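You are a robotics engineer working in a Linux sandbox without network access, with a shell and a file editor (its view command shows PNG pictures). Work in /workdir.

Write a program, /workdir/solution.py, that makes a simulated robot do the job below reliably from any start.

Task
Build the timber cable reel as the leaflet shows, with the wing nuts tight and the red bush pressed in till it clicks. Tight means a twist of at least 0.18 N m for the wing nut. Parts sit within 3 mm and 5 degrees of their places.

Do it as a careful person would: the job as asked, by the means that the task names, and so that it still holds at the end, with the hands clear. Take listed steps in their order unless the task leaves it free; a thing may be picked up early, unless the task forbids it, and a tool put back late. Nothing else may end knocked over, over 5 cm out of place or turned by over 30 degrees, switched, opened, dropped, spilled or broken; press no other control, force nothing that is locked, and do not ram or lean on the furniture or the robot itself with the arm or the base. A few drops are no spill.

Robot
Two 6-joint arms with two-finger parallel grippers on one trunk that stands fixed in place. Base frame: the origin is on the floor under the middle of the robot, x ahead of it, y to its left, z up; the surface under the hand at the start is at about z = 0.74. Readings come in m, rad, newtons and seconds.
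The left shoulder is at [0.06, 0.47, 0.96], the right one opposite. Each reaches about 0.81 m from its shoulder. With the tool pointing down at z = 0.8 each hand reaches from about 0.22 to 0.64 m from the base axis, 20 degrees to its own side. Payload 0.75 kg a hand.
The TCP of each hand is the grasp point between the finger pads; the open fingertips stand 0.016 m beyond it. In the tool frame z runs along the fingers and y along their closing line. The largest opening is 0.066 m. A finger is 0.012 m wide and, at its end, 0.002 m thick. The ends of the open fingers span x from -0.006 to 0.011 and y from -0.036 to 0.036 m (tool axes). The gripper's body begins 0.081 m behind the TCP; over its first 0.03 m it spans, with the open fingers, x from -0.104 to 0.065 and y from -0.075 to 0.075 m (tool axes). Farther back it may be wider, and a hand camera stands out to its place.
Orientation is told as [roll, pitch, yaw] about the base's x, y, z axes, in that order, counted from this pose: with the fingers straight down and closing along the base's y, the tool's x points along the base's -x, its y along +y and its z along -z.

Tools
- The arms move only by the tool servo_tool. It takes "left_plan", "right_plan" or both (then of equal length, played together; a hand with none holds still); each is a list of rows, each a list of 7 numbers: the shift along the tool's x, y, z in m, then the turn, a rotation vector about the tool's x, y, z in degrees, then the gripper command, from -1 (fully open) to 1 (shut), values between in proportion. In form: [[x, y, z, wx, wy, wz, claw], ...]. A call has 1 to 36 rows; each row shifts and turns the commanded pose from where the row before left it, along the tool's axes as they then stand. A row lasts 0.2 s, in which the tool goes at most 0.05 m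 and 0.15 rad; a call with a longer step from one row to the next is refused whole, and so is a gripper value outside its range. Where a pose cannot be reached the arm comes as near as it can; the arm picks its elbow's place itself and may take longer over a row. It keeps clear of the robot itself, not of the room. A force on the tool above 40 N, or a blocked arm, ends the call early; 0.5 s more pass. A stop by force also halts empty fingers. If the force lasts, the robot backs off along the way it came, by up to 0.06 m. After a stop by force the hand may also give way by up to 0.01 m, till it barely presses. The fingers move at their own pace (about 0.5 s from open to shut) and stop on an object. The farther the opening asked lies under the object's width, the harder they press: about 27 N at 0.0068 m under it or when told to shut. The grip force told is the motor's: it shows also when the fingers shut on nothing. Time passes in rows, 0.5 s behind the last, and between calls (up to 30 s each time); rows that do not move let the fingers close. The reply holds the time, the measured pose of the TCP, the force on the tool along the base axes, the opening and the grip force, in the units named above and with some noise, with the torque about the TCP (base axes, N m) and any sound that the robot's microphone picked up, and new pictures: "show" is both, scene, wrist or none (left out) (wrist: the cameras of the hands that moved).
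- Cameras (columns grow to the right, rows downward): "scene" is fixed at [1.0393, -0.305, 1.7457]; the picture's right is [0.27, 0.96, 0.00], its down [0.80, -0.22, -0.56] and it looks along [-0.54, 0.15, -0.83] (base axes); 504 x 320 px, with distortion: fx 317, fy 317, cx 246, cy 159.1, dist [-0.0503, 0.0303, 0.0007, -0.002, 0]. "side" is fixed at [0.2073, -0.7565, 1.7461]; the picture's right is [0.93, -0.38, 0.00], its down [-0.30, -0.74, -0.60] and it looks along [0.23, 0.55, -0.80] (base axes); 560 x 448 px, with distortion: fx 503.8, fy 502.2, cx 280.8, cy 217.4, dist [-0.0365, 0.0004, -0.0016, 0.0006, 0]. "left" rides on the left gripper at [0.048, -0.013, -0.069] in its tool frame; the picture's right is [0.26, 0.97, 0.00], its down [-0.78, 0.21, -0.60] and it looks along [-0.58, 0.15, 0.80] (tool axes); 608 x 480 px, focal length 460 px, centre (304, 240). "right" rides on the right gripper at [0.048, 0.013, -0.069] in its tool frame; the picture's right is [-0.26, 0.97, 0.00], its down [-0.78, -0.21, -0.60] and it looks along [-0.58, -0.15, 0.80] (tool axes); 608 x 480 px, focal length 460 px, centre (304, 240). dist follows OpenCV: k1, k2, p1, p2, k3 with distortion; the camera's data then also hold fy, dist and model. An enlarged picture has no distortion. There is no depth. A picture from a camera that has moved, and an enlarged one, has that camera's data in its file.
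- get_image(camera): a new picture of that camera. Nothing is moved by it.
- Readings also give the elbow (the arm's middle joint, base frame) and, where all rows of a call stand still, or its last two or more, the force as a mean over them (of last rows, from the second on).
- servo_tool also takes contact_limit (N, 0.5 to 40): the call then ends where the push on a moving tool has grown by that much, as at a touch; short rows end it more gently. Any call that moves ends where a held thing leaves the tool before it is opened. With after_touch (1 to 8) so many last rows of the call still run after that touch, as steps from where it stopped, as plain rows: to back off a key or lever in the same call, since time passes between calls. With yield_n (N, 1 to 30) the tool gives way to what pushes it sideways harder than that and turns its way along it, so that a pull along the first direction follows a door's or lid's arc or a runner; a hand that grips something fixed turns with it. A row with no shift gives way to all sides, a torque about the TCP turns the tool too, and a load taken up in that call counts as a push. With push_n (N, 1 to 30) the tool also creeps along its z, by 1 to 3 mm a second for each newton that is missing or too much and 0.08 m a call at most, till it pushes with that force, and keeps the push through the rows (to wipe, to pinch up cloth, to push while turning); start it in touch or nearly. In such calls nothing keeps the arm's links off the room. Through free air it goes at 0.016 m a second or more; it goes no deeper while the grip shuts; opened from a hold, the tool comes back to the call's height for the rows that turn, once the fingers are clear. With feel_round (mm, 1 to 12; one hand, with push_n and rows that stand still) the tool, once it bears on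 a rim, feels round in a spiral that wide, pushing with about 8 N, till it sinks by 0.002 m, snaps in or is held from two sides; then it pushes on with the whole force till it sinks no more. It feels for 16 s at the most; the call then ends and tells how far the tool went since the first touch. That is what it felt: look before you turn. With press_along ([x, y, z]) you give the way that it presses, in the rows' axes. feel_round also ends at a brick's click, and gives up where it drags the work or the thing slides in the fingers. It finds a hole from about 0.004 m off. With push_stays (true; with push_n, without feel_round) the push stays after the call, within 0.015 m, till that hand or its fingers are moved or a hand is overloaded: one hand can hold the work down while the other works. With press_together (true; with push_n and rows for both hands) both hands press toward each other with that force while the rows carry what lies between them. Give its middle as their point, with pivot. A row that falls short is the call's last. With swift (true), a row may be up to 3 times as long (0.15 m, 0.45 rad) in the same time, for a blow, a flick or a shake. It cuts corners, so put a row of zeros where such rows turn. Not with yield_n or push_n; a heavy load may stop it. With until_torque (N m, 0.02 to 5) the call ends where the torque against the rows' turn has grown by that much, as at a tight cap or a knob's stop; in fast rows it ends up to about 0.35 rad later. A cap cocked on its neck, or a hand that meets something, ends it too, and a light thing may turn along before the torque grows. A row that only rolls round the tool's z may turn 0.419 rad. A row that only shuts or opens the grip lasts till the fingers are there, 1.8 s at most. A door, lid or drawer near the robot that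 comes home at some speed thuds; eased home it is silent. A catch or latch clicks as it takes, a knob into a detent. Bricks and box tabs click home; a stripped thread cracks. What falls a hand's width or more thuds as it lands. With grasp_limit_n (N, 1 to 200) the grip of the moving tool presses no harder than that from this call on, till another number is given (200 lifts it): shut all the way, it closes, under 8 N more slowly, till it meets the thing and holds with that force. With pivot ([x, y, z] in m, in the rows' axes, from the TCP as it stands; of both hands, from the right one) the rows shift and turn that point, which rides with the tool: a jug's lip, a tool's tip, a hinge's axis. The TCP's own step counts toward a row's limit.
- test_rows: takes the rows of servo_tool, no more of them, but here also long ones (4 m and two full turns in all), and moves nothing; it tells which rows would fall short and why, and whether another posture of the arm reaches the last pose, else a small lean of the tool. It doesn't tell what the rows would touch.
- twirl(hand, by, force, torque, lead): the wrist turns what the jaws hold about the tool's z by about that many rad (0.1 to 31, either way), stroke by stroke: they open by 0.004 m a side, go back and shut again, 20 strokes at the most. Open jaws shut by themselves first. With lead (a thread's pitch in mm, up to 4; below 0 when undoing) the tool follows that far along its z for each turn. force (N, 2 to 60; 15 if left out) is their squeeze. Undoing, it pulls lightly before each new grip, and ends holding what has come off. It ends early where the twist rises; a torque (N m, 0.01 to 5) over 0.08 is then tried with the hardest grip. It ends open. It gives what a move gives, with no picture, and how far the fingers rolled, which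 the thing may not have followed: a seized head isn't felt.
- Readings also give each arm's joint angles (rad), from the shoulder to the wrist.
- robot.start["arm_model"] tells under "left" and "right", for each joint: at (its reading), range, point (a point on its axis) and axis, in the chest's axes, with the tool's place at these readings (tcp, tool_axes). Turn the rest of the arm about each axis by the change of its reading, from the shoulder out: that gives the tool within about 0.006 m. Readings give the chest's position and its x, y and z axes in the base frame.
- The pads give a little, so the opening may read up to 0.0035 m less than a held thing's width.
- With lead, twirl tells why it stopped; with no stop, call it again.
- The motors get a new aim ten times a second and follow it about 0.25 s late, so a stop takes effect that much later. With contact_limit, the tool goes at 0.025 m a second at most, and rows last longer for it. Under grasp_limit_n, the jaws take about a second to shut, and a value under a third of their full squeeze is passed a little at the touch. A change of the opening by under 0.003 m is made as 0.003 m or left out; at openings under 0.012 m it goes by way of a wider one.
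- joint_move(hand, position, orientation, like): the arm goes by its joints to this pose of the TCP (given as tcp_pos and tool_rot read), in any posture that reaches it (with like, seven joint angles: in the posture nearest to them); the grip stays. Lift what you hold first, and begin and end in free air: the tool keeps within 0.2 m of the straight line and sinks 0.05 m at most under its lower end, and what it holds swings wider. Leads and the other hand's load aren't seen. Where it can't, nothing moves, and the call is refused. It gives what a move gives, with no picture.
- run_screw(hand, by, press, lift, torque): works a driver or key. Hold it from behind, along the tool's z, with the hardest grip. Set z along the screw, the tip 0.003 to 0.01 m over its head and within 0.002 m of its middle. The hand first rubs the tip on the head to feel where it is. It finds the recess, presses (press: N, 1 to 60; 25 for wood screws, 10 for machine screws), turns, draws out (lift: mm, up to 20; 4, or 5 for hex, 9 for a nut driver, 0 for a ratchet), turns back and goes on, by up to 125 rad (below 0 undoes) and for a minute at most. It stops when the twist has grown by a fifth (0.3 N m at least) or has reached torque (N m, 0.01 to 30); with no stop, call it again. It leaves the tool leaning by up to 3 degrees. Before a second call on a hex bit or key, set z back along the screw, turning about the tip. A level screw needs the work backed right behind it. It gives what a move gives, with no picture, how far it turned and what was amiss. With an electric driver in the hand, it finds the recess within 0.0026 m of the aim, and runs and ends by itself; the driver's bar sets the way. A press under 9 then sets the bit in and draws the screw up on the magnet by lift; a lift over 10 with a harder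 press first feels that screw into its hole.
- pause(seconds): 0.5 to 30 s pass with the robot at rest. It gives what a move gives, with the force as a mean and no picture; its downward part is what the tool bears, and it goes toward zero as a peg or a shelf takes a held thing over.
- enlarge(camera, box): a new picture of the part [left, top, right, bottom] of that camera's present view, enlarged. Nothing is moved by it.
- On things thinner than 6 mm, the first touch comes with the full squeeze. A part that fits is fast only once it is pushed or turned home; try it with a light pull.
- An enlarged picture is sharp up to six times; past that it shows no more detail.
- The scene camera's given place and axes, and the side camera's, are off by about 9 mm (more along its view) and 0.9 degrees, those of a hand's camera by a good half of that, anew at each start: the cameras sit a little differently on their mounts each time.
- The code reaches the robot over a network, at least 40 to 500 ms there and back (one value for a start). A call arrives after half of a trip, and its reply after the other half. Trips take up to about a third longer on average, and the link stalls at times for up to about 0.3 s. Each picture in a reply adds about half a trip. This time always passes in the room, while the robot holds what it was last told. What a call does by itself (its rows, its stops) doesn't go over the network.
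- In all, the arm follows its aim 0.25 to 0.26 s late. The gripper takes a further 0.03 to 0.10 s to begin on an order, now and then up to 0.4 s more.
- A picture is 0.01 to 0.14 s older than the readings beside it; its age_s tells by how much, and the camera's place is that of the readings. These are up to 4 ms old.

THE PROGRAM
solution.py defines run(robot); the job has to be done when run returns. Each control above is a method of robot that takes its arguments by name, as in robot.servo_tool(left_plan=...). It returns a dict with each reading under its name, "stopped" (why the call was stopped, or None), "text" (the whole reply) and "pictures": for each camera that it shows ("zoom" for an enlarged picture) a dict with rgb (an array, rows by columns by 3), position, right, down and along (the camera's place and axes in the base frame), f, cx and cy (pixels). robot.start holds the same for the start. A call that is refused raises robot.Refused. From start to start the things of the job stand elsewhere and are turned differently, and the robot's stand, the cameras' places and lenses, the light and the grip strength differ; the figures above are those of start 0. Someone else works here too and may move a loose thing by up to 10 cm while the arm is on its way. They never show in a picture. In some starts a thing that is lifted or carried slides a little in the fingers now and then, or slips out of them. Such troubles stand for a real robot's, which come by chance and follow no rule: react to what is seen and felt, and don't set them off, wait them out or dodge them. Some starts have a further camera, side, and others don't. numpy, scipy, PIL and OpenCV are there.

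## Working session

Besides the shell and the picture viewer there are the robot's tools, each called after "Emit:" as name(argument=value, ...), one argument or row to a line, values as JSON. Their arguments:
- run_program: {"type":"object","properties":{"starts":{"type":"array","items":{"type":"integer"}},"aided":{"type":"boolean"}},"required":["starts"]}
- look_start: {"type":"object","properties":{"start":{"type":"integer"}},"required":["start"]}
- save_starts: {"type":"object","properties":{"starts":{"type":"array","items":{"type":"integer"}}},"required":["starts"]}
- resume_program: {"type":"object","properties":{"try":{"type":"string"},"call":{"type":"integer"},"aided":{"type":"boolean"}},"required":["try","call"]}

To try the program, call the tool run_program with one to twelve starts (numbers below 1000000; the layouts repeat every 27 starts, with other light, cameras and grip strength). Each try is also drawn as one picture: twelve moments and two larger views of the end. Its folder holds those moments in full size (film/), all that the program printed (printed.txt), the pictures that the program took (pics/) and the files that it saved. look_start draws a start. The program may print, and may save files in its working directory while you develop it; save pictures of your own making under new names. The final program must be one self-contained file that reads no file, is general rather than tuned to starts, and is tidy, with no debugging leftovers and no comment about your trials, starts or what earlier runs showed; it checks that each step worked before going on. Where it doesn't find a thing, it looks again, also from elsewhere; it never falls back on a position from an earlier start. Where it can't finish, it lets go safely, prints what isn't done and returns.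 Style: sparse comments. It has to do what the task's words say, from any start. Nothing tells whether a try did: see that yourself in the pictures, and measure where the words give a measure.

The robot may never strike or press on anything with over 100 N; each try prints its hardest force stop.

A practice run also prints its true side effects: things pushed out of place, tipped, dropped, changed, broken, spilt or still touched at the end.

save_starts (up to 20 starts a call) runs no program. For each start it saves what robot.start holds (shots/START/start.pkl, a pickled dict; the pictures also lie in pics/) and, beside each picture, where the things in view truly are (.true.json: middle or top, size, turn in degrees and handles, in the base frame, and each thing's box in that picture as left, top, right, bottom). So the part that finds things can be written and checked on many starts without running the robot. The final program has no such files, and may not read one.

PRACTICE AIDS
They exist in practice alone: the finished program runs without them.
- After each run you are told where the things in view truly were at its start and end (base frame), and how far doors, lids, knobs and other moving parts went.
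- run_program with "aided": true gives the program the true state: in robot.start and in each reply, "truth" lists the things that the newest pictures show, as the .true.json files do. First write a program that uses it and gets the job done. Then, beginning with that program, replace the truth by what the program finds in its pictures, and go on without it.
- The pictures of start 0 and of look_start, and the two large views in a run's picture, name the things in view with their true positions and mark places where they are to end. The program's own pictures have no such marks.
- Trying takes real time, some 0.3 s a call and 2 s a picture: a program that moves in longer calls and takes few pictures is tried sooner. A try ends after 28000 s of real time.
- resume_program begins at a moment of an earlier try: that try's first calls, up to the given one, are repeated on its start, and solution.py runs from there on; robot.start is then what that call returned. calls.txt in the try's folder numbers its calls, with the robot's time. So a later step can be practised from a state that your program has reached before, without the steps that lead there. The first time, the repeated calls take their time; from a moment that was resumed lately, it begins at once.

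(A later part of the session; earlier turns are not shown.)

```bash
cd /workdir; grep -v -E 'servo_tool$|get_image$' runs/040_start330/calls.txt | head; cat runs/040_start330/printed.txt | head -30; cat dev/pm.py; ls runs/040_start330/pics | grep png | sort -n | tr '\n' ' ' | cut -c1-3000
```

```text
Setback: the stave slipped out of the fingers.
Setback: the stave slipped out of the fingers.
Setback: the stave does not go in.
Setback: no hand can move the stave.
Setback: no hand can move the stave.
Setback: no hand can move the stave.
Setback: no hand can move the stave.
Setback: the stave was lost from sight.
A wing nut is tight at 0.32 N m.
Setback: the wing nut slipped out of the fingers.
A wing nut is tight at 0.29 N m.
Setback: the fingers missed the wing nut.
A wing nut is tight at 0.28 N m.
Setback: the fingers missed the wing nut.
A wing nut is tight at 0.34 N m.
The reel is built.
"""pm.py run_start first last [step] : montage of program pictures by number range"""
import cv2,numpy as np,sys,glob,os,json
d='/workdir/keep/%s/pics/'%sys.argv[1]
if not os.path.isdir(d): d='/workdir/runs/%s/pics/'%sys.argv[1]
fs=sorted(glob.glob(d+'*.png'),key=lambda f:int(os.path.basename(f).split('_')[0]))
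num=lambda f:int(os.path.basename(f).split('_')[0])
if ',' in sys.argv[2]: want=[int(x) for x in sys.argv[2].split(',') if x]; fs=[f for f in fs if num(f) in want]
else: fs=[f for f in fs if int(sys.argv[2])<=num(f)<=int(sys.argv[3])][::int(sys.argv[4]) if len(sys.argv)>4 else 1]
n=len(fs); c=2 if n<=4 else 3 if n<=9 else 4 if n<=16 else 5 if n<=20 else 6
w=min(608,1620//c); h=w*480//608; ims=[]
for f in fs[:36]:
    im=cv2.resize(cv2.imread(f),(w,h),interpolation=cv2.INTER_AREA)
    cv2.putText(im,os.path.basename(f)[:-4],(3,16),0,.55,(0,255,255),2); ims.append(im)
while len(ims)%c: ims.append(ims[0]*0)
cv2.imwrite('/workdir/v/a.png',np.vstack([np.hstack(ims[i:i+c]) for i in range(0,len(ims),c)])); print(n)
000_left.png 000_right.png 000_scene.png 000_side.png 004_scene.png 005_side.png 006_right.png 008_right.png 010_right.png 011_right.png 013_right.png 014_right.png 016_right.png 017_right.png 019_right.png 022_right.png 023_right.png 024_right.png 026_right.png 027_right.png 029_right.png 030_right.png 031_right.png 036_left.png 037_left.png 039_left.png 040_left.png 042_left.png 044_left.png 045_left.png 047_left.png 048_left.png 050_left.png 051_left.png 052_left.png 054_left.png 055_left.png 056_left.png 058_left.png 061_right.png 070_right.png 071_right.png 079_right.png 086_right.png 089_left.png 097_left.png 098_left.png 099_left.png 101_left.png 104_right.png 109_right.png 111_right.png 112_right.png 113_right.png 115_right.png 116_right.png 118_right.png 119_right.png 121_right.png 122_right.png 123_right.png 126_left.png 131_left.png 139_right.png 148_right.png 156_right.png 158_left.png 165_left.png 172_right.png 184_right.png 198_right.png 200_left.png 205_left.png 213_right.png 224_right.png 232_right.png 234_left.png 243_left.png 249_right.png 259_right.png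 269_right.png 271_left.png 278_left.png 285_right.png 292_right.png 301_right.png 303_left.png 309_left.png 317_right.png 323_right.png 332_right.png 340_right.png 347_right.png 353_right.png 354_right.png 355_right.png 361_right.png 369_right.png 376_right.png 378_left.png 383_left.png 391_right.png 398_right.png 406_right.png 407_right.png 416_right.png 417_right.png 418_right.png 419_right.png 420_right.png 421_right.png 422_right.png 423_right.png 425_right.png 426_right.png 427_right.png 428_right.png 429_right.png 430_right.png 439_right.png 445_right.png 451_right.png 453_left.png 455_right.png 466_right.png 467_right.png 468_right.png 469_right.png 474_right.png 475_left.png 487_right.png 489_right.png 498_right.png 503_right.png 511_right.png 518_right.png 520_left.png 529_left.png 537_right.png 542_right.png 548_right.png 550_left.png 557_left.png 565_right.png 570_right.png 577_right.png 579_left.png 586_left.png 593_right.png 601_right.png 610_right.png 612_left.png 617_left.png 624_right.png 630_right.png 642_right.png 648_right.png 653_right.png 659_right.png 664_right.png 671_right.png 678_right.png 683_right.png 687_right.png 699_right.png 701_left.png 710_left.png 711_left.png 713_left.png 714_left.png 715_left.png 723_left.png 731_right.png 739_right.png 749_right.png 756_right.png 764_right.png 770_right.png 776_right.png 780_right.png 786_right.png 790_right.png 799_right.png 804_right.png 820_right.png 822_left.png 829_left.png 839_left.png 845_right.png 856_right.png 865_right.png 871_right.png 875_right.png 879_right.png 883_right.png 887_right.png 892_right.png 897_right.png 901_right.png 906_right.png 916_right.png 918_left.png 926_left.png 932_left.png 938_right.png 947_right.png 949_left.png 951_right.png 961_right.png 966_right.png 971_right.png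 976_right.png 982_right.png 987_right.png 993_right.png 999_right.png 1005_right.png 1013_right.png 1024_rig
```

View /workdir/runs/040_start330/film.png

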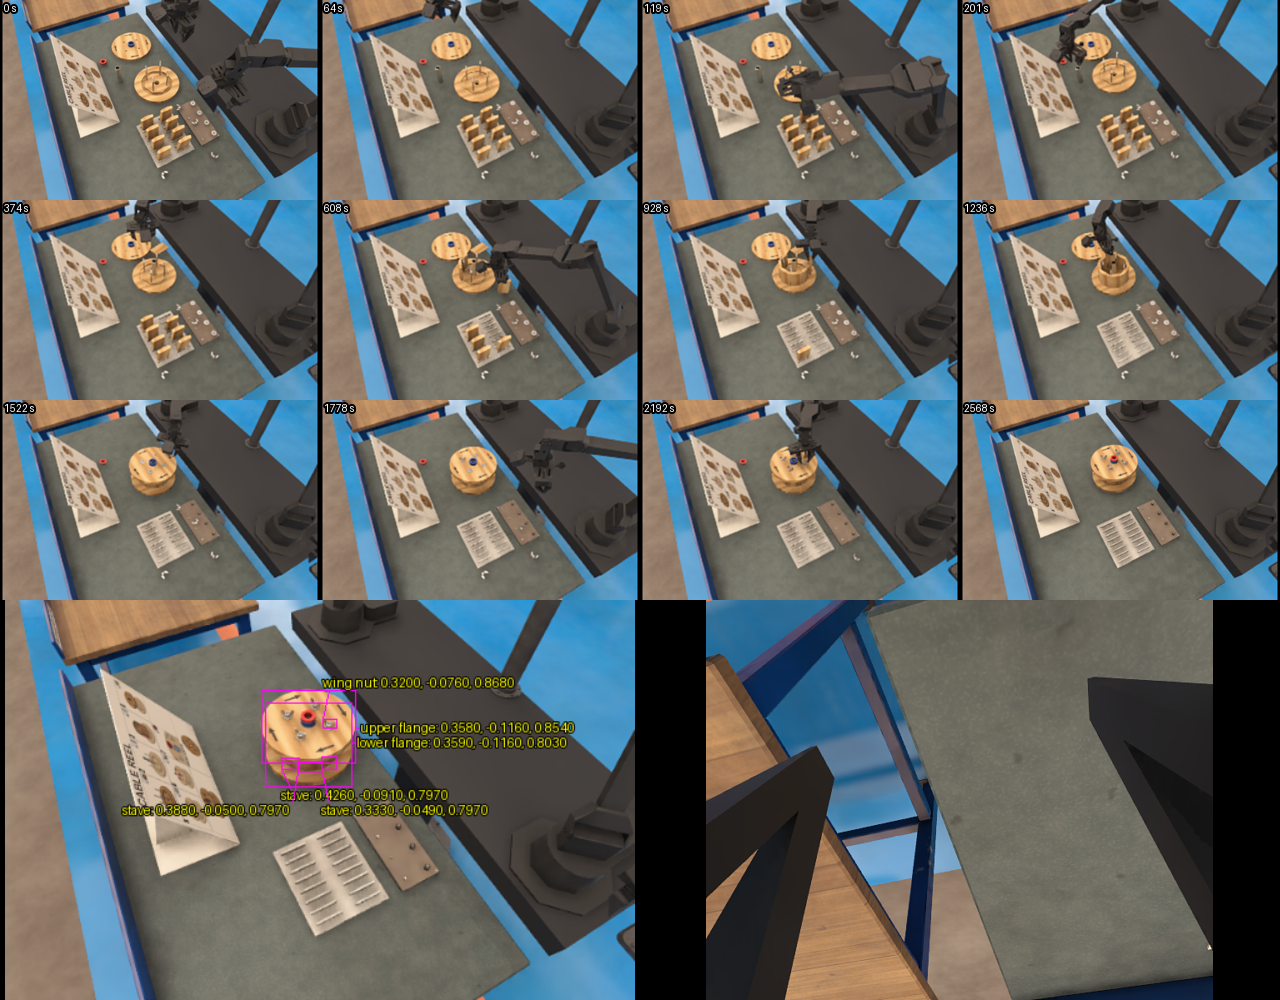

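Emit:
run_program(
  starts=[337,338,339,340,342,343,345,346,347,348],
)

```text
start 337: the program ran to its end; ended at 1849 s after 938 calls; force stops 0; side effects: none; picture: runs/041_start337/film.png
truly, at the start (base frame, m): lower flange middle [0.437, -0.057, 0.803], turned -85.0 degrees; spindle tube middle [0.564, -0.258, 0.797], turned -79.0 degrees; upper flange middle [0.411, -0.461, 0.756], turned 110.0 degrees; stave middle [0.435, 0.157, 0.796], turned -90.0 degrees; stave middle [0.435, 0.209, 0.796], turned -90.0 degrees; stave middle [0.435, 0.261, 0.796], turned -90.0 degrees; stave middle [0.435, 0.313, 0.796], turned -90.0 degrees; stave middle [0.53, 0.157, 0.796], turned -90.0 degrees; stave middle [0.53, 0.209, 0.796], turned -90.0 degrees; stave middle [0.53, 0.261, 0.796], turned -90.0 degrees; stave middle [0.53, 0.313, 0.796], turned -90.0 degrees; thick washer middle [0.275, 0.145, 0.758], turned -90.0 degrees; thick washer middle [0.275, 0.205, 0.758], turned -90.0 degrees; thick washer middle [0.275, 0.265, 0.758], turned -90.0 degrees; thick washer middle [0.275, 0.325, 0.758], turned -90.0 degrees; wing nut middle [0.349, 0.429, 0.748], turned 5.0 degrees
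truly, at the end (base frame, m): lower flange middle [0.354, -0.183, 0.803], turned -80.0 degrees; spindle tube middle [0.354, -0.183, 0.804], turned -84.0 degrees; upper flange middle [0.355, -0.183, 0.854], turned 100.0 degrees; stave middle [0.339, -0.253, 0.797], turned -102.0 degrees; stave middle [0.393, -0.244, 0.797], turned -57.0 degrees; stave middle [0.416, -0.145, 0.797], turned 32.0 degrees; stave middle [0.317, -0.122, 0.797], turned 122.0 degrees; stave middle [0.425, -0.199, 0.797], turned -13.0 degrees; stave middle [0.371, -0.113, 0.797], turned 77.0 degrees; stave middle [0.284, -0.167, 0.797], turned 167.0 degrees; stave middle [0.293, -0.222, 0.797], turned -148.0 degrees; thick washer middle [0.401, -0.215, 0.856], turned -85.0 degrees; thick washer middle [0.387, -0.137, 0.856], turned -77.0 degrees; thick washer middle [0.309, -0.151, 0.856], turned -88.0 degrees; thick washer middle [0.323, -0.229, 0.856], turned -80.0 degrees; wing nut middle [0.322, -0.229, 0.868], turned -71.0 degrees
Setback: the stave does not go in.
A wing nut is tight at 0.28 N m.
A wing nut is tight at 0.29 N m.
A wing nut is tight at 0.31 N m.
A wing nut is tight at 0.36 N m.
The reel is built.

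start 338: the program ran to its end; ended at 2023 s after 1016 calls; force stops 0; side effects: none; picture: runs/041_start338/film.png
truly, at the start (base frame, m): lower flange middle [0.388, 0.041, 0.803], turned -87.0 degrees; spindle tube middle [0.58, -0.067, 0.797], turned -59.0 degrees; upper flange middle [0.491, -0.333, 0.756], turned -85.0 degrees; stave middle [0.435, 0.257, 0.796], turned -90.0 degrees; stave middle [0.435, 0.309, 0.796], turned -90.0 degrees; stave middle [0.435, 0.361, 0.796], turned -90.0 degrees; stave middle [0.435, 0.413, 0.796], turned -90.0 degrees; stave middle [0.53, 0.257, 0.796], turned -90.0 degrees; stave middle [0.53, 0.309, 0.796], turned -90.0 degrees; stave middle [0.53, 0.361, 0.796], turned -90.0 degrees; stave middle [0.53, 0.413, 0.796], turned -90.0 degrees; thick washer middle [0.275, 0.245, 0.758], turned -90.0 degrees; thick washer middle [0.275, 0.305, 0.758], turned -90.0 degrees; thick washer middle [0.275, 0.365, 0.758], turned -90.0 degrees; thick washer middle [0.275, 0.425, 0.758], turned -90.0 degrees; wing nut middle [0.326, 0.29, 0.756], turned -169.0 degrees
truly, at the end (base frame, m): lower flange middle [0.314, -0.154, 0.803], turned -90.0 degrees; spindle tube middle [0.314, -0.154, 0.804], turned -164.0 degrees; upper flange middle [0.314, -0.154, 0.854], turned -89.0 degrees; stave middle [0.343, -0.221, 0.797], turned -67.0 degrees; stave middle [0.381, -0.18, 0.797], turned -22.0 degrees; stave middle [0.286, -0.088, 0.797], turned 113.0 degrees; stave middle [0.247, -0.182, 0.797], turned -157.0 degrees; stave middle [0.38, -0.125, 0.797], turned 23.0 degrees; stave middle [0.341, -0.087, 0.797], turned 68.0 degrees; stave middle [0.247, -0.127, 0.797], turned 158.0 degrees;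 stave middle [0.287, -0.221, 0.797], turned -112.0 degrees; thick washer middle [0.354, -0.194, 0.856], turned -81.0 degrees; thick washer middle [0.353, -0.115, 0.856], turned -99.0 degrees; thick washer middle [0.274, -0.116, 0.856], turned -81.0 degrees; thick washer middle [0.275, -0.194, 0.856], turned -99.0 degrees; wing nut middle [0.353, -0.114, 0.868], turned 117.0 degrees
Setback: the bush was lost from sight.
Setback: the fingers do not get round the stave.
Setback: the stave does not go in.
Setback: the tube is not seen in its seat.
A wing nut is tight at 0.32 N m.
A wing nut is tight at 0.26 N m.
Setback: the fingers missed the wing nut.
Setback: the left hand does not reach there.
A wing nut is tight at 0.29 N m.
A wing nut is tight at 0.21 N m.
The reel is built.

start 339: the program ran to its end; ended at 1955 s after 996 calls; force stops 0; side effects: none; picture: runs/041_start339/film.png
truly, at the start (base frame, m): lower flange middle [0.446, -0.106, 0.803], turned -92.0 degrees; spindle tube middle [0.558, -0.263, 0.797], turned -111.0 degrees; upper flange middle [0.414, -0.513, 0.756], turned -106.0 degrees; stave middle [0.435, 0.107, 0.796], turned -90.0 degrees; stave middle [0.435, 0.159, 0.796], turned -90.0 degrees; stave middle [0.435, 0.211, 0.796], turned -90.0 degrees; stave middle [0.435, 0.263, 0.796], turned -90.0 degrees; stave middle [0.53, 0.107, 0.796], turned -90.0 degrees; stave middle [0.53, 0.159, 0.796], turned -90.0 degrees; stave middle [0.53, 0.211, 0.796], turned -90.0 degrees; stave middle [0.53, 0.263, 0.796], turned -90.0 degrees; thick washer middle [0.275, 0.095, 0.758], turned -90.0 degrees; thick washer middle [0.275, 0.155, 0.758], turned -90.0 degrees; thick washer middle [0.275, 0.215, 0.758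], turned -90.0 degrees; thick washer middle [0.275, 0.275, 0.758], turned -90.0 degrees; wing nut middle [0.512, 0.062, 0.747], turned 35.0 degrees
truly, at the end (base frame, m): lower flange middle [0.382, -0.193, 0.803], turned -88.0 degrees; spindle tube middle [0.382, -0.193, 0.804], turned -98.0 degrees; upper flange middle [0.382, -0.193, 0.854], turned -87.0 degrees; stave middle [0.357, -0.26, 0.797], turned -110.0 degrees; stave middle [0.412, -0.258, 0.797], turned -65.0 degrees; stave middle [0.447, -0.163, 0.797], turned 25.0 degrees; stave middle [0.353, -0.127, 0.797], turned 115.0 degrees; stave middle [0.45, -0.217, 0.797], turned -20.0 degrees; stave middle [0.407, -0.125, 0.797], turned 70.0 degrees; stave middle [0.314, -0.167, 0.797], turned 160.0 degrees; stave middle [0.316, -0.223, 0.797], turned -155.0 degrees; thick washer middle [0.423, -0.231, 0.856], turned -96.0 degrees; thick washer middle [0.42, -0.152, 0.856], turned -96.0 degrees; thick washer middle [0.341, -0.155, 0.856], turned -80.0 degrees; thick washer middle [0.344, -0.234, 0.856], turned -96.0 degrees; wing nut middle [0.42, -0.152, 0.868], turned 101.0 degrees
Setback: the tube slipped out of the fingers.
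A wing nut is tight at 0.29 N m.
A wing nut is tight at 0.29 N m.
A wing nut is tight at 0.26 N m.
Setback: the reel was lost from sight.
A wing nut is tight at 0.26 N m.
The reel is built.

start 340: the program ran to its end; ended at 1892 s after 926 calls; force stops 0; side effects: none; picture: runs/041_start340/film.png
truly, at the start (base frame, m): lower flange middle [0.444, -0.107, 0.803], turned -92.0 degrees; spindle tube middle [0.512, -0.302, 0.797], turned -88.0 degrees; upper flange middle [0.508, -0.489, 0.756], turned 75.0 degrees; stave middle [0.435, 0.107, 0.796], turned -90.0 degrees; stave middle [0.435, 0.159, 0.796], turned -90.0 degrees; stave middle [0.435, 0.211, 0.796], turned -90.0 degrees; stave middle [0.435, 0.263, 0.796], turned -90.0 degrees; stave middle [0.53, 0.107, 0.796], turned -90.0 degrees; stave middle [0.53, 0.159, 0.796], turned -90.0 degrees; stave middle [0.53, 0.211, 0.796], turned -90.0 degrees; stave middle [0.53, 0.263, 0.796], turned -90.0 degrees; thick washer middle [0.275, 0.215, 0.758], turned -90.0 degrees; thick washer middle [0.275, 0.275, 0.758], turned -90.0 degrees; wing nut middle [0.582, 0.375, 0.748], turned 66.0 degrees; wing nut middle [0.369, 0.063, 0.748], turned -95.0 degrees; wing nut middle [0.425, 0.063, 0.748], turned -135.0 degrees
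truly, at the end (base frame, m): lower flange middle [0.368, -0.183, 0.803], turned -96.0 degrees; spindle tube middle [0.368, -0.183, 0.804], turned 161.0 degrees; upper flange middle [0.369, -0.182, 0.854], turned 84.0 degrees; stave middle [0.334, -0.246, 0.797], turned -119.0 degrees; stave middle [0.389, -0.252, 0.797], turned -74.0 degrees; stave middle [0.438, -0.163, 0.797], turned 16.0 degrees; stave middle [0.349, -0.113, 0.797], turned 106.0 degrees; stave middle [0.432, -0.217, 0.797], turned -29.0 degrees; stave middle [0.403, -0.119, 0.797], turned 61.0 degrees; stave middle [0.305, -0.148, 0.797], turned 152.0 degrees; stave middle [0.299, -0.203, 0.797], turned -164.0 degrees; thick washer middle [0.404, -0.226, 0.856], turned -106.0 degrees; thick washer middle [0.411, -0.148, 0.856], turned -105.0 degrees; thick washer middle [0.333, -0.139, 0.856], turned -87.0 degrees; thick washer middle [0.324, -0.218, 0.856], turned -71.0 degrees; wing nut middle [0.325, -0.218, 0.868], turned -88.0 degrees
Setback: the tube is not seen in its seat.
Setback: the reel was lost from sight.
A wing nut is tight at 0.28 N m.
A wing nut is tight at 0.29 N m.
A wing nut is tight at 0.28 N m.
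A wing nut is tight at 0.28 N m.
The reel is built.

start 342: the program ran to its end; ended at 1683 s after 804 calls; force stops 0; side effects: none; picture: runs/041_start342/film.png
truly, at the start (base frame, m): lower flange middle [0.438, -0.192, 0.803], turned -88.0 degrees; spindle tube middle [0.542, -0.354, 0.797], turned -87.0 degrees; upper flange middle [0.379, -0.623, 0.756], turned -23.0 degrees; stave middle [0.435, 0.007, 0.796], turned -90.0 degrees; stave middle [0.435, 0.059, 0.796], turned -90.0 degrees; stave middle [0.435, 0.111, 0.796], turned -90.0 degrees; stave middle [0.435, 0.163, 0.796], turned -90.0 degrees; stave middle [0.53, 0.007, 0.796], turned -90.0 degrees; stave middle [0.53, 0.059, 0.796], turned -90.0 degrees; stave middle [0.53, 0.111, 0.796], turned -90.0 degrees; stave middle [0.53, 0.163, 0.796], turned -90.0 degrees; thick washer middle [0.275, -0.005, 0.758], turned -90.0 degrees; thick washer middle [0.275, 0.055, 0.758], turned -90.0 degrees; thick washer middle [0.275, 0.115, 0.758], turned -90.0 degrees; thick washer middle [0.275, 0.175, 0.758], turned -90.0 degrees; wing nut middle [0.263, -0.077, 0.748], turned -54.0 degrees
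truly, at the end (base frame, m): lower flange middle [0.421, -0.213, 0.803], turned -91.0 degrees; spindle tube middle [0.421, -0.213, 0.804], turned -87.0 degrees; upper flange middle [0.421, -0.213, 0.854], turned -1.0 degrees; stave middle [0.393, -0.279, 0.797], turned -114.0 degrees; stave middle [0.447, -0.28, 0.797], turned -68.0 degrees; stave middle [0.488, -0.187, 0.797], turned 21.0 degrees; stave middle [0.395, -0.146, 0.797], turned 111.0 degrees; stave middle [0.486, -0.243, 0.797], turned -24.0 degrees; stave middle [0.449, -0.147, 0.797], turned 67.0 degrees; stave middle [0.355, -0.184, 0.797], turned 156.0 degrees; stave middle [0.353, -0.239, 0.797], turned -159.0 degrees; thick washer middle [0.46, -0.254, 0.856], turned -99.0 degrees; thick washer middle [0.461, -0.174, 0.856], turned -89.0 degrees; thick washer middle [0.382, -0.172, 0.856], turned -85.0 degrees; thick washer middle [0.38, -0.251, 0.856], turned -92.0 degrees; wing nut middle [0.459, -0.253, 0.868], turned -57.0 degrees
A wing nut is tight at 0.28 N m.
A wing nut is tight at 0.29 N m.
A wing nut is tight at 0.30 N m.
A wing nut is tight at 0.32 N m.
The reel is built.

start 343: the program ran to its end; ended at 1879 s after 926 calls; force stops 0; side effects: none; picture: runs/041_start343/film.png
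truly, at the start (base frame, m): lower flange middle [0.43, -0.15, 0.803], turned -90.0 degrees; spindle tube middle [0.559, -0.314, 0.797], turned -73.0 degrees; upper flange middle [0.407, -0.557, 0.756], turned -163.0 degrees; stave middle [0.435, 0.057, 0.796], turned -90.0 degrees; stave middle [0.435, 0.109, 0.796], turned -90.0 degrees; stave middle [0.435, 0.161, 0.796], turned -90.0 degrees; stave middle [0.435, 0.213, 0.796], turned -90.0 degrees; stave middle [0.53, 0.057, 0.796], turned -90.0 degrees; stave middle [0.53, 0.109, 0.796], turned -90.0 degrees; stave middle [0.53, 0.161, 0.796], turned -90.0 degrees; stave middle [0.53, 0.213, 0.796], turned -90.0 degrees; thick washer middle [0.275, 0.045, 0.758], turned -90.0 degrees; thick washer middle [0.275, 0.105, 0.758], turned -90.0 degrees; thick washer middle [0.275, 0.165, 0.758], turned -90.0 degrees; thick washer middle [0.275, 0.225, 0.758], turned -90.0 degrees; wing nut middle [0.326, 0.107, 0.756], turned 10.0 degrees
truly, at the end (base frame, m): lower flange middle [0.392, -0.2, 0.803], turned -91.0 degrees; spindle tube middle [0.392, -0.2, 0.804], turned -79.0 degrees; upper flange middle [0.392, -0.2, 0.854], turned 179.0 degrees; stave middle [0.364, -0.267, 0.797], turned -113.0 degrees; stave middle [0.419, -0.267, 0.797], turned -68.0 degrees; stave middle [0.459, -0.173, 0.797], turned 22.0 degrees; stave middle [0.366, -0.133, 0.797], turned 112.0 degrees; stave middle [0.458, -0.228, 0.797], turned -23.0 degrees; stave middle [0.42, -0.134, 0.797], turned 67.0 degrees; stave middle [0.326, -0.171, 0.797], turned 157.0 degrees; stave middle [0.325, -0.228, 0.797], turned -158.0 degrees; thick washer middle [0.431, -0.24, 0.856], turned -101.0 degrees; thick washer middle [0.432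, -0.161, 0.856], turned -101.0 degrees; thick washer middle [0.353, -0.16, 0.856], turned -97.0 degrees; thick washer middle [0.353, -0.24, 0.856], turned -38.0 degrees; wing nut middle [0.432, -0.161, 0.868], turned 92.0 degrees
Setback: the stave slipped out of the fingers.
Setback: the washer slipped out of the fingers.
A wing nut is tight at 0.28 N m.
A wing nut is tight at 0.29 N m.
Setback: the wing nut slipped out of the fingers.
Setback: the wing nut slipped out of the fingers.
A wing nut is tight at 0.30 N m.
Setback: no hand can move the wing nut.
Setback: no hand can move the wing nut.
Setback: the wing nut has turned in the fingers.
A wing nut is tight at 0.35 N m.
The reel is built.

start 345: the program ran to its end; ended at 2602 s after 1071 calls; force stops 0; side effects: none; picture: runs/041_start345/film.png
truly, at the start (base frame, m): lower flange middle [0.455, -0.198, 0.803], turned -94.0 degrees; spindle tube middle [0.57, -0.378, 0.797], turned -89.0 degrees; upper flange middle [0.407, -0.524, 0.756], turned -84.0 degrees; stave middle [0.435, 0.007, 0.796], turned -90.0 degrees; stave middle [0.435, 0.059, 0.796], turned -90.0 degrees; stave middle [0.435, 0.111, 0.796], turned -90.0 degrees; stave middle [0.435, 0.163, 0.796], turned -90.0 degrees; stave middle [0.53, 0.007, 0.796], turned -90.0 degrees; stave middle [0.53, 0.059, 0.796], turned -90.0 degrees; stave middle [0.53, 0.111, 0.796], turned -90.0 degrees; stave middle [0.53, 0.163, 0.796], turned -90.0 degrees; thick washer middle [0.275, -0.005, 0.758], turned -90.0 degrees; thick washer middle [0.275, 0.055, 0.758], turned -90.0 degrees; thick washer middle [0.275, 0.115, 0.758], turned -90.0 degrees; thick washer middle [0.275, 0.175, 0.758], turned -90.0 degrees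; wing nut middle [0.335, 0.122, 0.756], turned -58.0 degrees
truly, at the end (base frame, m): lower flange middle [0.396, -0.237, 0.803], turned -94.0 degrees; spindle tube middle [0.395, -0.238, 0.804], turned -41.0 degrees; upper flange middle [0.395, -0.237, 0.854], turned -94.0 degrees; stave middle [0.364, -0.302, 0.797], turned -116.0 degrees; stave middle [0.419, -0.306, 0.797], turned -71.0 degrees; stave middle [0.464, -0.214, 0.797], turned 19.0 degrees; stave middle [0.373, -0.169, 0.797], turned 109.0 degrees; stave middle [0.46, -0.269, 0.797], turned -26.0 degrees; stave middle [0.428, -0.173, 0.797], turned 64.0 degrees; stave middle [0.331, -0.205, 0.797], turned 154.0 degrees; stave middle [0.327, -0.261, 0.797], turned -161.0 degrees; thick washer middle [0.433, -0.279, 0.856], turned -100.0 degrees; thick washer middle [0.438, -0.2, 0.856], turned -102.0 degrees; thick washer middle [0.358, -0.196, 0.856], turned -102.0 degrees; thick washer middle [0.354, -0.275, 0.856], turned -100.0 degrees; wing nut middle [0.438, -0.2, 0.868], turned 125.0 degrees
Setback: the stave is not seen in its seat.
Setback: the stave does not go in.
Setback: the tube is not seen in its seat.
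Setback: the upper flange does not go in.
Setback: the upper flange does not go in.
A wing nut is tight at 0.31 N m.
A wing nut is tight at 0.22 N m.
Setback: the fingers missed the wing nut.
A wing nut is tight at 0.29 N m.
Setback: the fingers missed the wing nut.
A wing nut is tight at 0.28 N m.
The reel is built.

start 346: the program ran to its end; ended at 2043 s after 917 calls; force stops 0; side effects: none; picture: runs/041_start346/film.png
truly, at the start (base frame, m): lower flange middle [0.496, -0.094, 0.803], turned 96.0 degrees; spindle tube middle [0.611, -0.276, 0.797], turned -66.0 degrees; upper flange middle [0.403, -0.486, 0.756], turned 87.0 degrees; stave middle [0.485, 0.107, 0.796], turned -90.0 degrees; stave middle [0.485, 0.159, 0.796], turned -90.0 degrees; stave middle [0.485, 0.211, 0.796], turned -90.0 degrees; stave middle [0.485, 0.263, 0.796], turned -90.0 degrees; stave middle [0.58, 0.107, 0.796], turned -90.0 degrees; stave middle [0.58, 0.159, 0.796], turned -90.0 degrees; stave middle [0.58, 0.211, 0.796], turned -90.0 degrees; stave middle [0.58, 0.263, 0.796], turned -90.0 degrees; thick washer middle [0.325, 0.095, 0.758], turned -90.0 degrees; thick washer middle [0.325, 0.155, 0.758], turned -90.0 degrees; thick washer middle [0.325, 0.215, 0.758], turned -90.0 degrees; thick washer middle [0.325, 0.275, 0.758], turned -90.0 degrees; wing nut middle [0.505, 0.384, 0.748], turned 53.0 degrees
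truly, at the end (base frame, m): lower flange middle [0.352, -0.198, 0.803], turned 81.0 degrees; spindle tube middle [0.352, -0.198, 0.804], turned -173.0 degrees; upper flange middle [0.353, -0.198, 0.854], turned 81.0 degrees; stave middle [0.315, -0.26, 0.797], turned -121.0 degrees; stave middle [0.37, -0.268, 0.797], turned -76.0 degrees; stave middle [0.422, -0.18, 0.797], turned 14.0 degrees; stave middle [0.335, -0.128, 0.797], turned 104.0 degrees; stave middle [0.414, -0.235, 0.797], turned -31.0 degrees; stave middle [0.39, -0.136, 0.797], turned 59.0 degrees; stave middle [0.29, -0.161, 0.797], turned 149.0 degrees; stave middle [0.282, -0.215, 0.797], turned -166.0 degrees; thick washer middle [0.385, -0.243, 0.856], turned -107.0 degrees; thick washer middle [0.397, -0.165, 0.856], turned -92.0 degrees; thick washer middle [0.319, -0.153, 0.856], turned -96.0 degrees; thick washer middle [0.307, -0.232, 0.856], turned -76.0 degrees; wing nut middle [0.319, -0.153, 0.868], turned -87.0 degrees
Setback: the tube is not seen in its seat.
Setback: the wing nut was lost from sight.
A wing nut is tight at 0.26 N m.
A wing nut is tight at 0.28 N m.
A wing nut is tight at 0.31 N m.
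A wing nut is tight at 0.28 N m.
The reel is built.

start 347: the program ran to its end; ended at 1821 s after 877 calls; force stops 0; side effects: none; picture: runs/041_start347/film.png
truly, at the start (base frame, m): lower flange middle [0.417, -0.102, 0.803], turned -92.0 degrees; spindle tube middle [0.579, -0.219, 0.797], turned -90.0 degrees; upper flange middle [0.4, -0.438, 0.756], turned -80.0 degrees; stave middle [0.435, 0.107, 0.796], turned -90.0 degrees; stave middle [0.435, 0.159, 0.796], turned -90.0 degrees; stave middle [0.435, 0.211, 0.796], turned -90.0 degrees; stave middle [0.435, 0.263, 0.796], turned -90.0 degrees; stave middle [0.53, 0.107, 0.796], turned -90.0 degrees; stave middle [0.53, 0.159, 0.796], turned -90.0 degrees; stave middle [0.53, 0.211, 0.796], turned -90.0 degrees; stave middle [0.53, 0.263, 0.796], turned -90.0 degrees; thick washer middle [0.275, 0.095, 0.758], turned -90.0 degrees; thick washer middle [0.275, 0.155, 0.758], turned -90.0 degrees; thick washer middle [0.275, 0.215, 0.758], turned -90.0 degrees; thick washer middle [0.275, 0.275, 0.758], turned -90.0 degrees; wing nut middle [0.703, 0.187, 0.748], turned 10.0 degrees
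truly, at the end (base frame, m): lower flange middle [0.383, -0.173, 0.803], turned -87.0 degrees; spindle tube middle [0.383, -0.173, 0.804], turned -82.0 degrees; upper flange middle [0.383, -0.173, 0.854], turned -87.0 degrees; stave middle [0.359, -0.241, 0.797], turned -109.0 degrees; stave middle [0.414, -0.238, 0.797], turned -65.0 degrees; stave middle [0.448, -0.142, 0.797], turned 25.0 degrees; stave middle [0.353, -0.108, 0.797], turned 115.0 degrees; stave middle [0.451, -0.198, 0.797], turned -20.0 degrees; stave middle [0.408, -0.106, 0.797], turned 70.0 degrees; stave middle [0.316, -0.148, 0.797], turned 160.0 degrees; stave middle [0.318, -0.205, 0.797], turned -154.0 degrees; thick washer middle [0.425, -0.211, 0.856], turned -93.0 degrees; thick washer middle [0.42, -0.132, 0.856], turned -96.0 degrees; thick washer middle [0.341, -0.136, 0.856], turned -77.0 degrees; thick washer middle [0.346, -0.215, 0.856], turned -77.0 degrees; wing nut middle [0.346, -0.215, 0.868], turned 126.0 degrees
Setback: the upper flange was lost from sight.
A wing nut is tight at 0.29 N m.
A wing nut is tight at 0.24 N m.
A wing nut is tight at 0.28 N m.
A wing nut is tight at 0.29 N m.
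The reel is built.

start 348: the program ran to its end; ended at 1964 s after 876 calls; force stops 0; side effects: none; picture: runs/041_start348/film.png
truly, at the start (base frame, m): lower flange middle [0.489, -0.077, 0.803], turned 79.0 degrees; spindle tube middle [0.596, -0.255, 0.797], turned -75.0 degrees; upper flange middle [0.435, -0.525, 0.756], turned -103.0 degrees; stave middle [0.485, 0.107, 0.796], turned -90.0 degrees; stave middle [0.485, 0.159, 0.796], turned -90.0 degrees; stave middle [0.485, 0.211, 0.796], turned -90.0 degrees; stave middle [0.485, 0.263, 0.796], turned -90.0 degrees; stave middle [0.58, 0.107, 0.796], turned -90.0 degrees; stave middle [0.58, 0.159, 0.796], turned -90.0 degrees; stave middle [0.58, 0.211, 0.796], turned -90.0 degrees; stave middle [0.58, 0.263, 0.796], turned -90.0 degrees; thick washer middle [0.325, 0.095, 0.758], turned -90.0 degrees; thick washer middle [0.325, 0.155, 0.758], turned -90.0 degrees; thick washer middle [0.325, 0.215, 0.758], turned -90.0 degrees; thick washer middle [0.325, 0.275, 0.758], turned -90.0 degrees; wing nut middle [0.414, 0.354, 0.748], turned -160.0 degrees
truly, at the end (base frame, m): lower flange middle [0.404, -0.246, 0.803], turned 90.0 degrees; spindle tube middle [0.403, -0.246, 0.804], turned -75.0 degrees; upper flange middle [0.403, -0.246, 0.854], turned -89.0 degrees; stave middle [0.376, -0.313, 0.797], turned -112.0 degrees; stave middle [0.431, -0.312, 0.797], turned -67.0 degrees; stave middle [0.47, -0.217, 0.797], turned 23.0 degrees; stave middle [0.376, -0.179, 0.797], turned 112.0 degrees; stave middle [0.47, -0.274, 0.797], turned -22.0 degrees; stave middle [0.43, -0.179, 0.797], turned 68.0 degrees; stave middle [0.337, -0.219, 0.797], turned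 158.0 degrees; stave middle [0.337, -0.274, 0.797], turned -157.0 degrees; thick washer middle [0.443, -0.285, 0.856], turned -79.0 degrees; thick washer middle [0.443, -0.206, 0.856], turned -99.0 degrees; thick washer middle [0.364, -0.206, 0.856], turned -98.0 degrees; thick washer middle [0.364, -0.285, 0.856], turned -98.0 degrees; wing nut middle [0.443, -0.206, 0.868], turned 92.0 degrees
A wing nut is tight at 0.30 N m.
A wing nut is tight at 0.30 N m.
A wing nut is tight at 0.29 N m.
A wing nut is tight at 0.29 N m.
The reel is built.
```

```bash
cd /workdir; python3 - <<'E'
import cv2,numpy as np,glob,os
ims=[]
for d in sorted(glob.glob('runs/041_start*')):
    fs=sorted(glob.glob(d+'/pics/*_right.png'),key=lambda f:int(os.path.basename(f).split('_')[0]))
    im=cv2.imread(fs[-1])[0:400,54:554].copy()
    cv2.putText(im,d.split('start')[-1],(4,22),0,.8,(0,255,255),2); ims.append(im)
while len(ims)%4: ims.append(ims[0]*0)
cv2.imwrite('v/a.png',np.vstack([np.hstack(ims[i:i+4]) for i in range(0,len(ims),4)]))
E
ls runs; for d in runs/040_start* runs/041_start*; do n=$(basename $d); mkdir -p keep/$n; cp $d/printed.txt $d/calls.txt keep/$n/; done; df -h /workdir | tail -1; grep -l 'tube is not seen' keep/*/printed.txt keep/*/dbg.txt
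```

```text
003_start0
004_start0
005_start0
005_start20
006_start11
006_start20
006_start3
006_start7
007_start13
007_start15
007_start4
007_start6
008_start0
008_start15
008_start22
008_start4
009_start22
009_start4
010_start22
011_start22
012_start0
012_start20
012_start22
012_start25
013_start0
013_start20
013_start22
013_start25
014_start0
014_start22
014_start25
015_start0
016_start0
017_start0
018_start0
019_start0
020_start0
021_start0
022_start0
023_start1
023_start10
023_start12
023_start14
023_start2
023_start5
023_start8
023_start9
024_start27
024_start28
024_start29
024_start30
024_start31
024_start32
024_start33
024_start34
024_start35
024_start36
024_start37
024_start38
025_start0
025_start1
025_start29
025_start32
025_start39
025_start40
025_start41
025_start42
025_start43
025_start44
026_start45
026_start46
026_start47
026_start48
026_start49
026_start50
026_start51
026_start52
026_start53
027_start57
027_start58
027_start60
027_start61
027_start65
027_start67
027_start69
027_start70
027_start72
027_start74
028_start81
028_start82
028_start83
028_start86
028_start89
028_start90
028_start91
028_start93
028_start95
028_start98
029_start100
029_start102
029_start103
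029_start104
029_start105
029_start106
029_start107
029_start108
029_start109
029_start125
030_start110
030_start111
030_start112
030_start113
030_start114
030_start115
030_start116
030_start117
030_start133
030_start152
031_start118
031_start119
031_start120
031_start121
031_start122
031_start123
031_start124
031_start126
031_start128
031_start179
032_start206
032_start233
032_start260
032_start287
033_start260
034_start260
035_start300
035_start301
035_start302
035_start303
035_start304
035_start305
035_start306
035_start307
035_start308
035_start309
036_start310
036_start311
036_start312
036_start313
036_start314
036_start315
036_start316
036_start317
036_start318
037_start128
038_start260
039_start319
039_start320
039_start321
039_start322
039_start323
039_start324
039_start325
039_start326
039_start341
039_start344
040_start327
040_start328
040_start329
040_start330
040_start331
040_start332
040_start333
040_start334
040_start335
040_start336
041_start337
041_start338
041_start339
041_start340
041_start342
041_start343
041_start345
041_start346
041_start347
041_start348
/dev/vda        252G   30G   52G  37% /
keep/036_start310/printed.txt
keep/036_start316/printed.txt
keep/040_start336/printed.txt
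keep/041_start338/printed.txt
keep/041_start340/printed.txt
keep/041_start345/printed.txt
keep/041_start346/printed.txt
```

View /workdir/v/a.png

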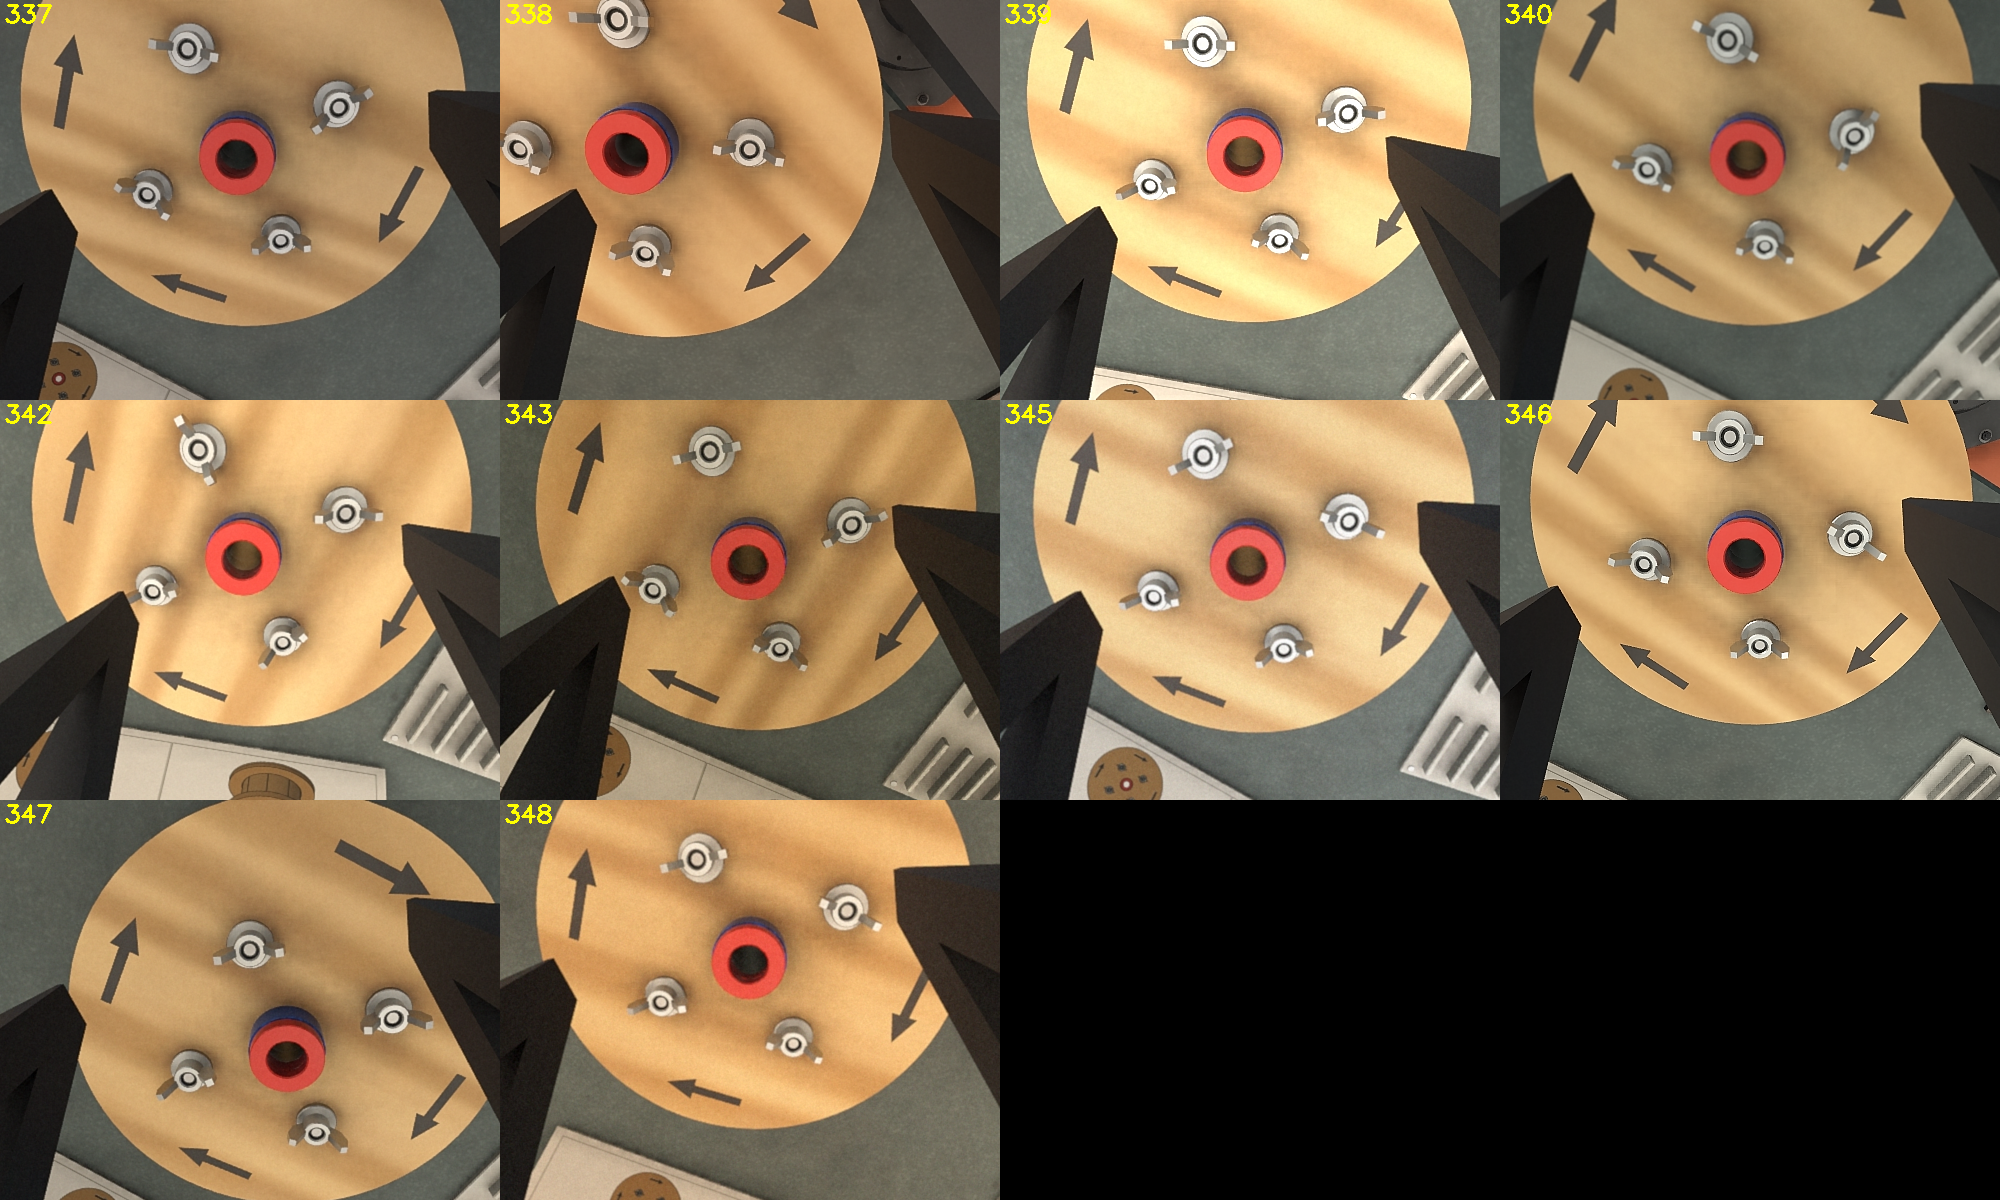

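```bash
cd /workdir; for r in 023 024 025 026 027 028 029 030 031 032 035 036 039 040 041; do t=$(ls -d runs/${r}_* | wc -l); n=$(grep -l 'tube is not seen' runs/${r}_*/printed.txt runs/${r}_*/dbg.txt keep/${r}_*/dbg.txt 2>/dev/null | sed 's/.*\(0.._start[0-9]*\).*/\1/' | sort -u | tr '\n' ' '); echo $r $t : $n; done; ls runs/041_start340/pics | grep png | sort -n | tr '\n' ' ' | cut -c1-2200
```

```text
023 8 :
024 12 :
025 10 :
026 9 :
027 10 :
028 10 :
029 10 :
030 10 :
031 10 :
032 4 :
035 10 :
036 9 : 036_start310 036_start316
039 10 :
040 10 : 040_start336
041 10 : 041_start338 041_start340 041_start345 041_start346
000_left.png 000_right.png 000_scene.png 000_side.png 004_scene.png 005_side.png 006_right.png 008_right.png 009_right.png 011_right.png 012_right.png 014_right.png 016_right.png 017_right.png 019_right.png 022_right.png 023_right.png 024_right.png 025_right.png 027_right.png 028_right.png 029_right.png 031_right.png 035_left.png 036_left.png 038_left.png 039_left.png 041_left.png 042_left.png 044_left.png 045_left.png 046_left.png 048_left.png 049_left.png 050_left.png 051_left.png 053_left.png 054_left.png 055_left.png 058_right.png 064_right.png 070_right.png 079_right.png 081_right.png 091_right.png 099_right.png 101_left.png 108_left.png 116_right.png 122_right.png 131_right.png 133_left.png 142_left.png 150_right.png 157_right.png 165_right.png 167_left.png 173_left.png 181_right.png 189_right.png 199_right.png 201_left.png 207_left.png 214_right.png 223_right.png 233_right.png 235_left.png 242_left.png 250_right.png 256_right.png 264_right.png 266_left.png 272_left.png 280_right.png 286_right.png 293_right.png 295_left.png 304_left.png 312_right.png 319_right.png 327_right.png 336_right.png 338_left.png 344_left.png 352_right.png 357_right.png 365_right.png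 367_right.png 368_right.png 369_right.png 370_right.png 371_right.png 372_right.png 373_right.png 374_right.png 375_right.png 376_right.png 377_right.png 383_right.png 385_left.png 387_right.png 390_left.png 392_right.png 398_right.png 406_right.png 416_right.png 417_right.png 418_right.png 419_right.png 425_right.png 426_left.png 435_right.png 438_right.png 448_right.png 453_right.png 459_right.png 468_right.png 469_right.png 480_right.png 486_right.png 492_right.png 500_right.png 502_left.png 510_left.png 516_right.png 523_right.png 531_right.png 533_left.png 539_left.png 546_right.png 554_right.png 563_right.png 566_left.png 576_left.png 584_right.png 592_right.png 602_right.png 607_right.png 612_right.png 617_right.png 621_right.png 627_right.png 632_right.png 637_right.png 641_right.png 645_right.png 659_right.png 662_left.png 669_left.png 675_right.png 683_right.png 689_right.png 696_right.png 709_right.png 717_right.png 725_right.png 730_right.png 736_right.png 740_right.png 744_right.png 748_ri
```

```bash
cd /workdir/dev; python3 pm.py 041_start340 70,79,91,99,122,131,157,165,189,199,223,233,256,264,286,293,319,327,336,357,365,367,368,369,
```

```text
24
```

View /workdir/v/a.png

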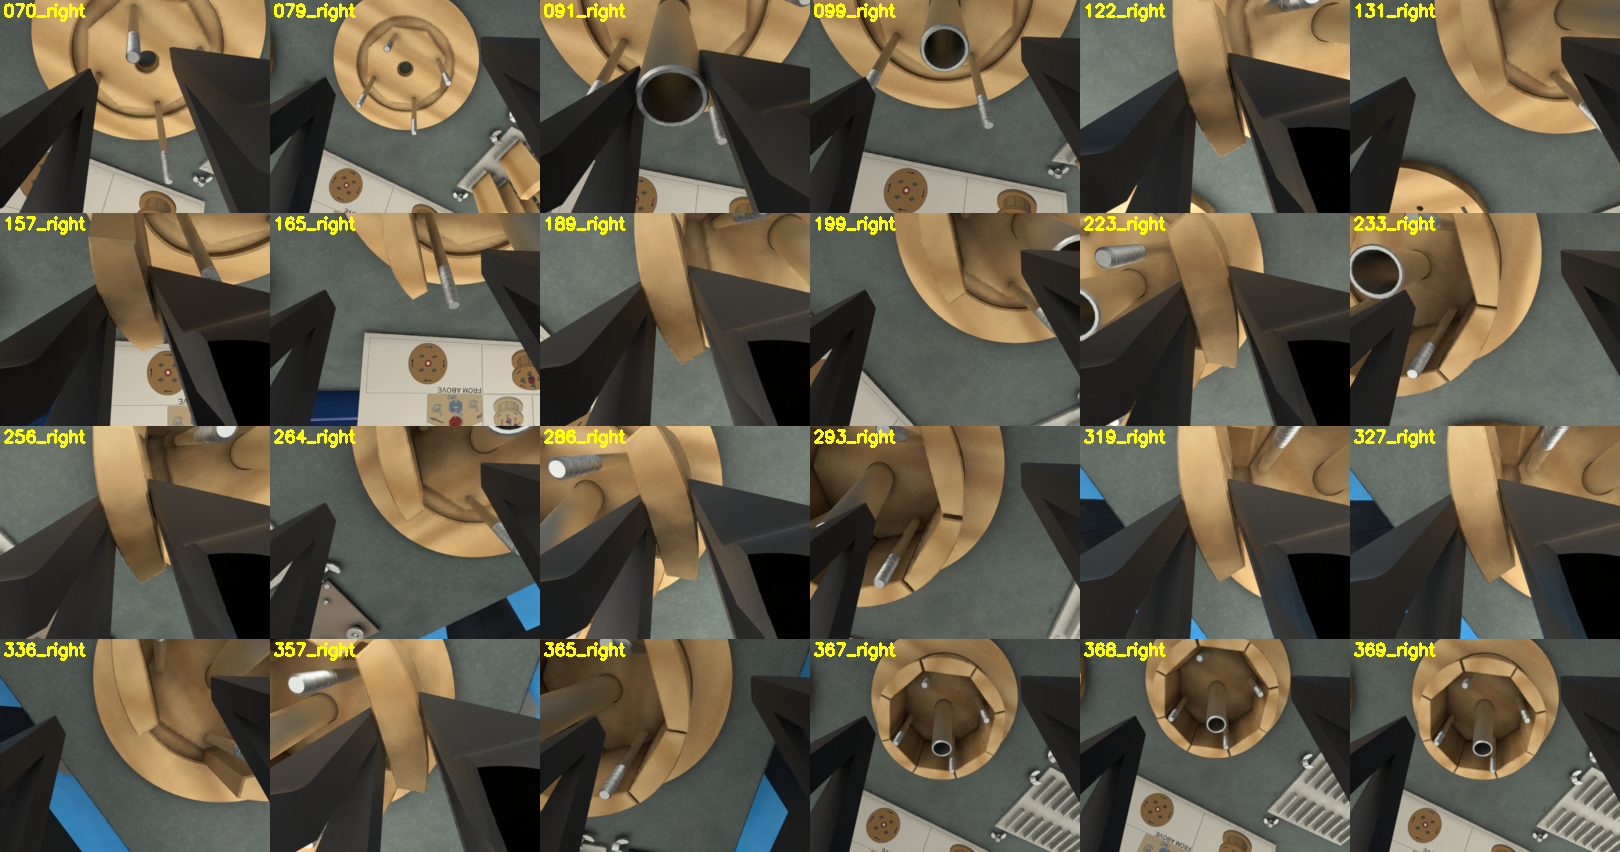

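```bash
cd /workdir/dev; python3 pm.py 041_start340 367 426
```

```text
24
```

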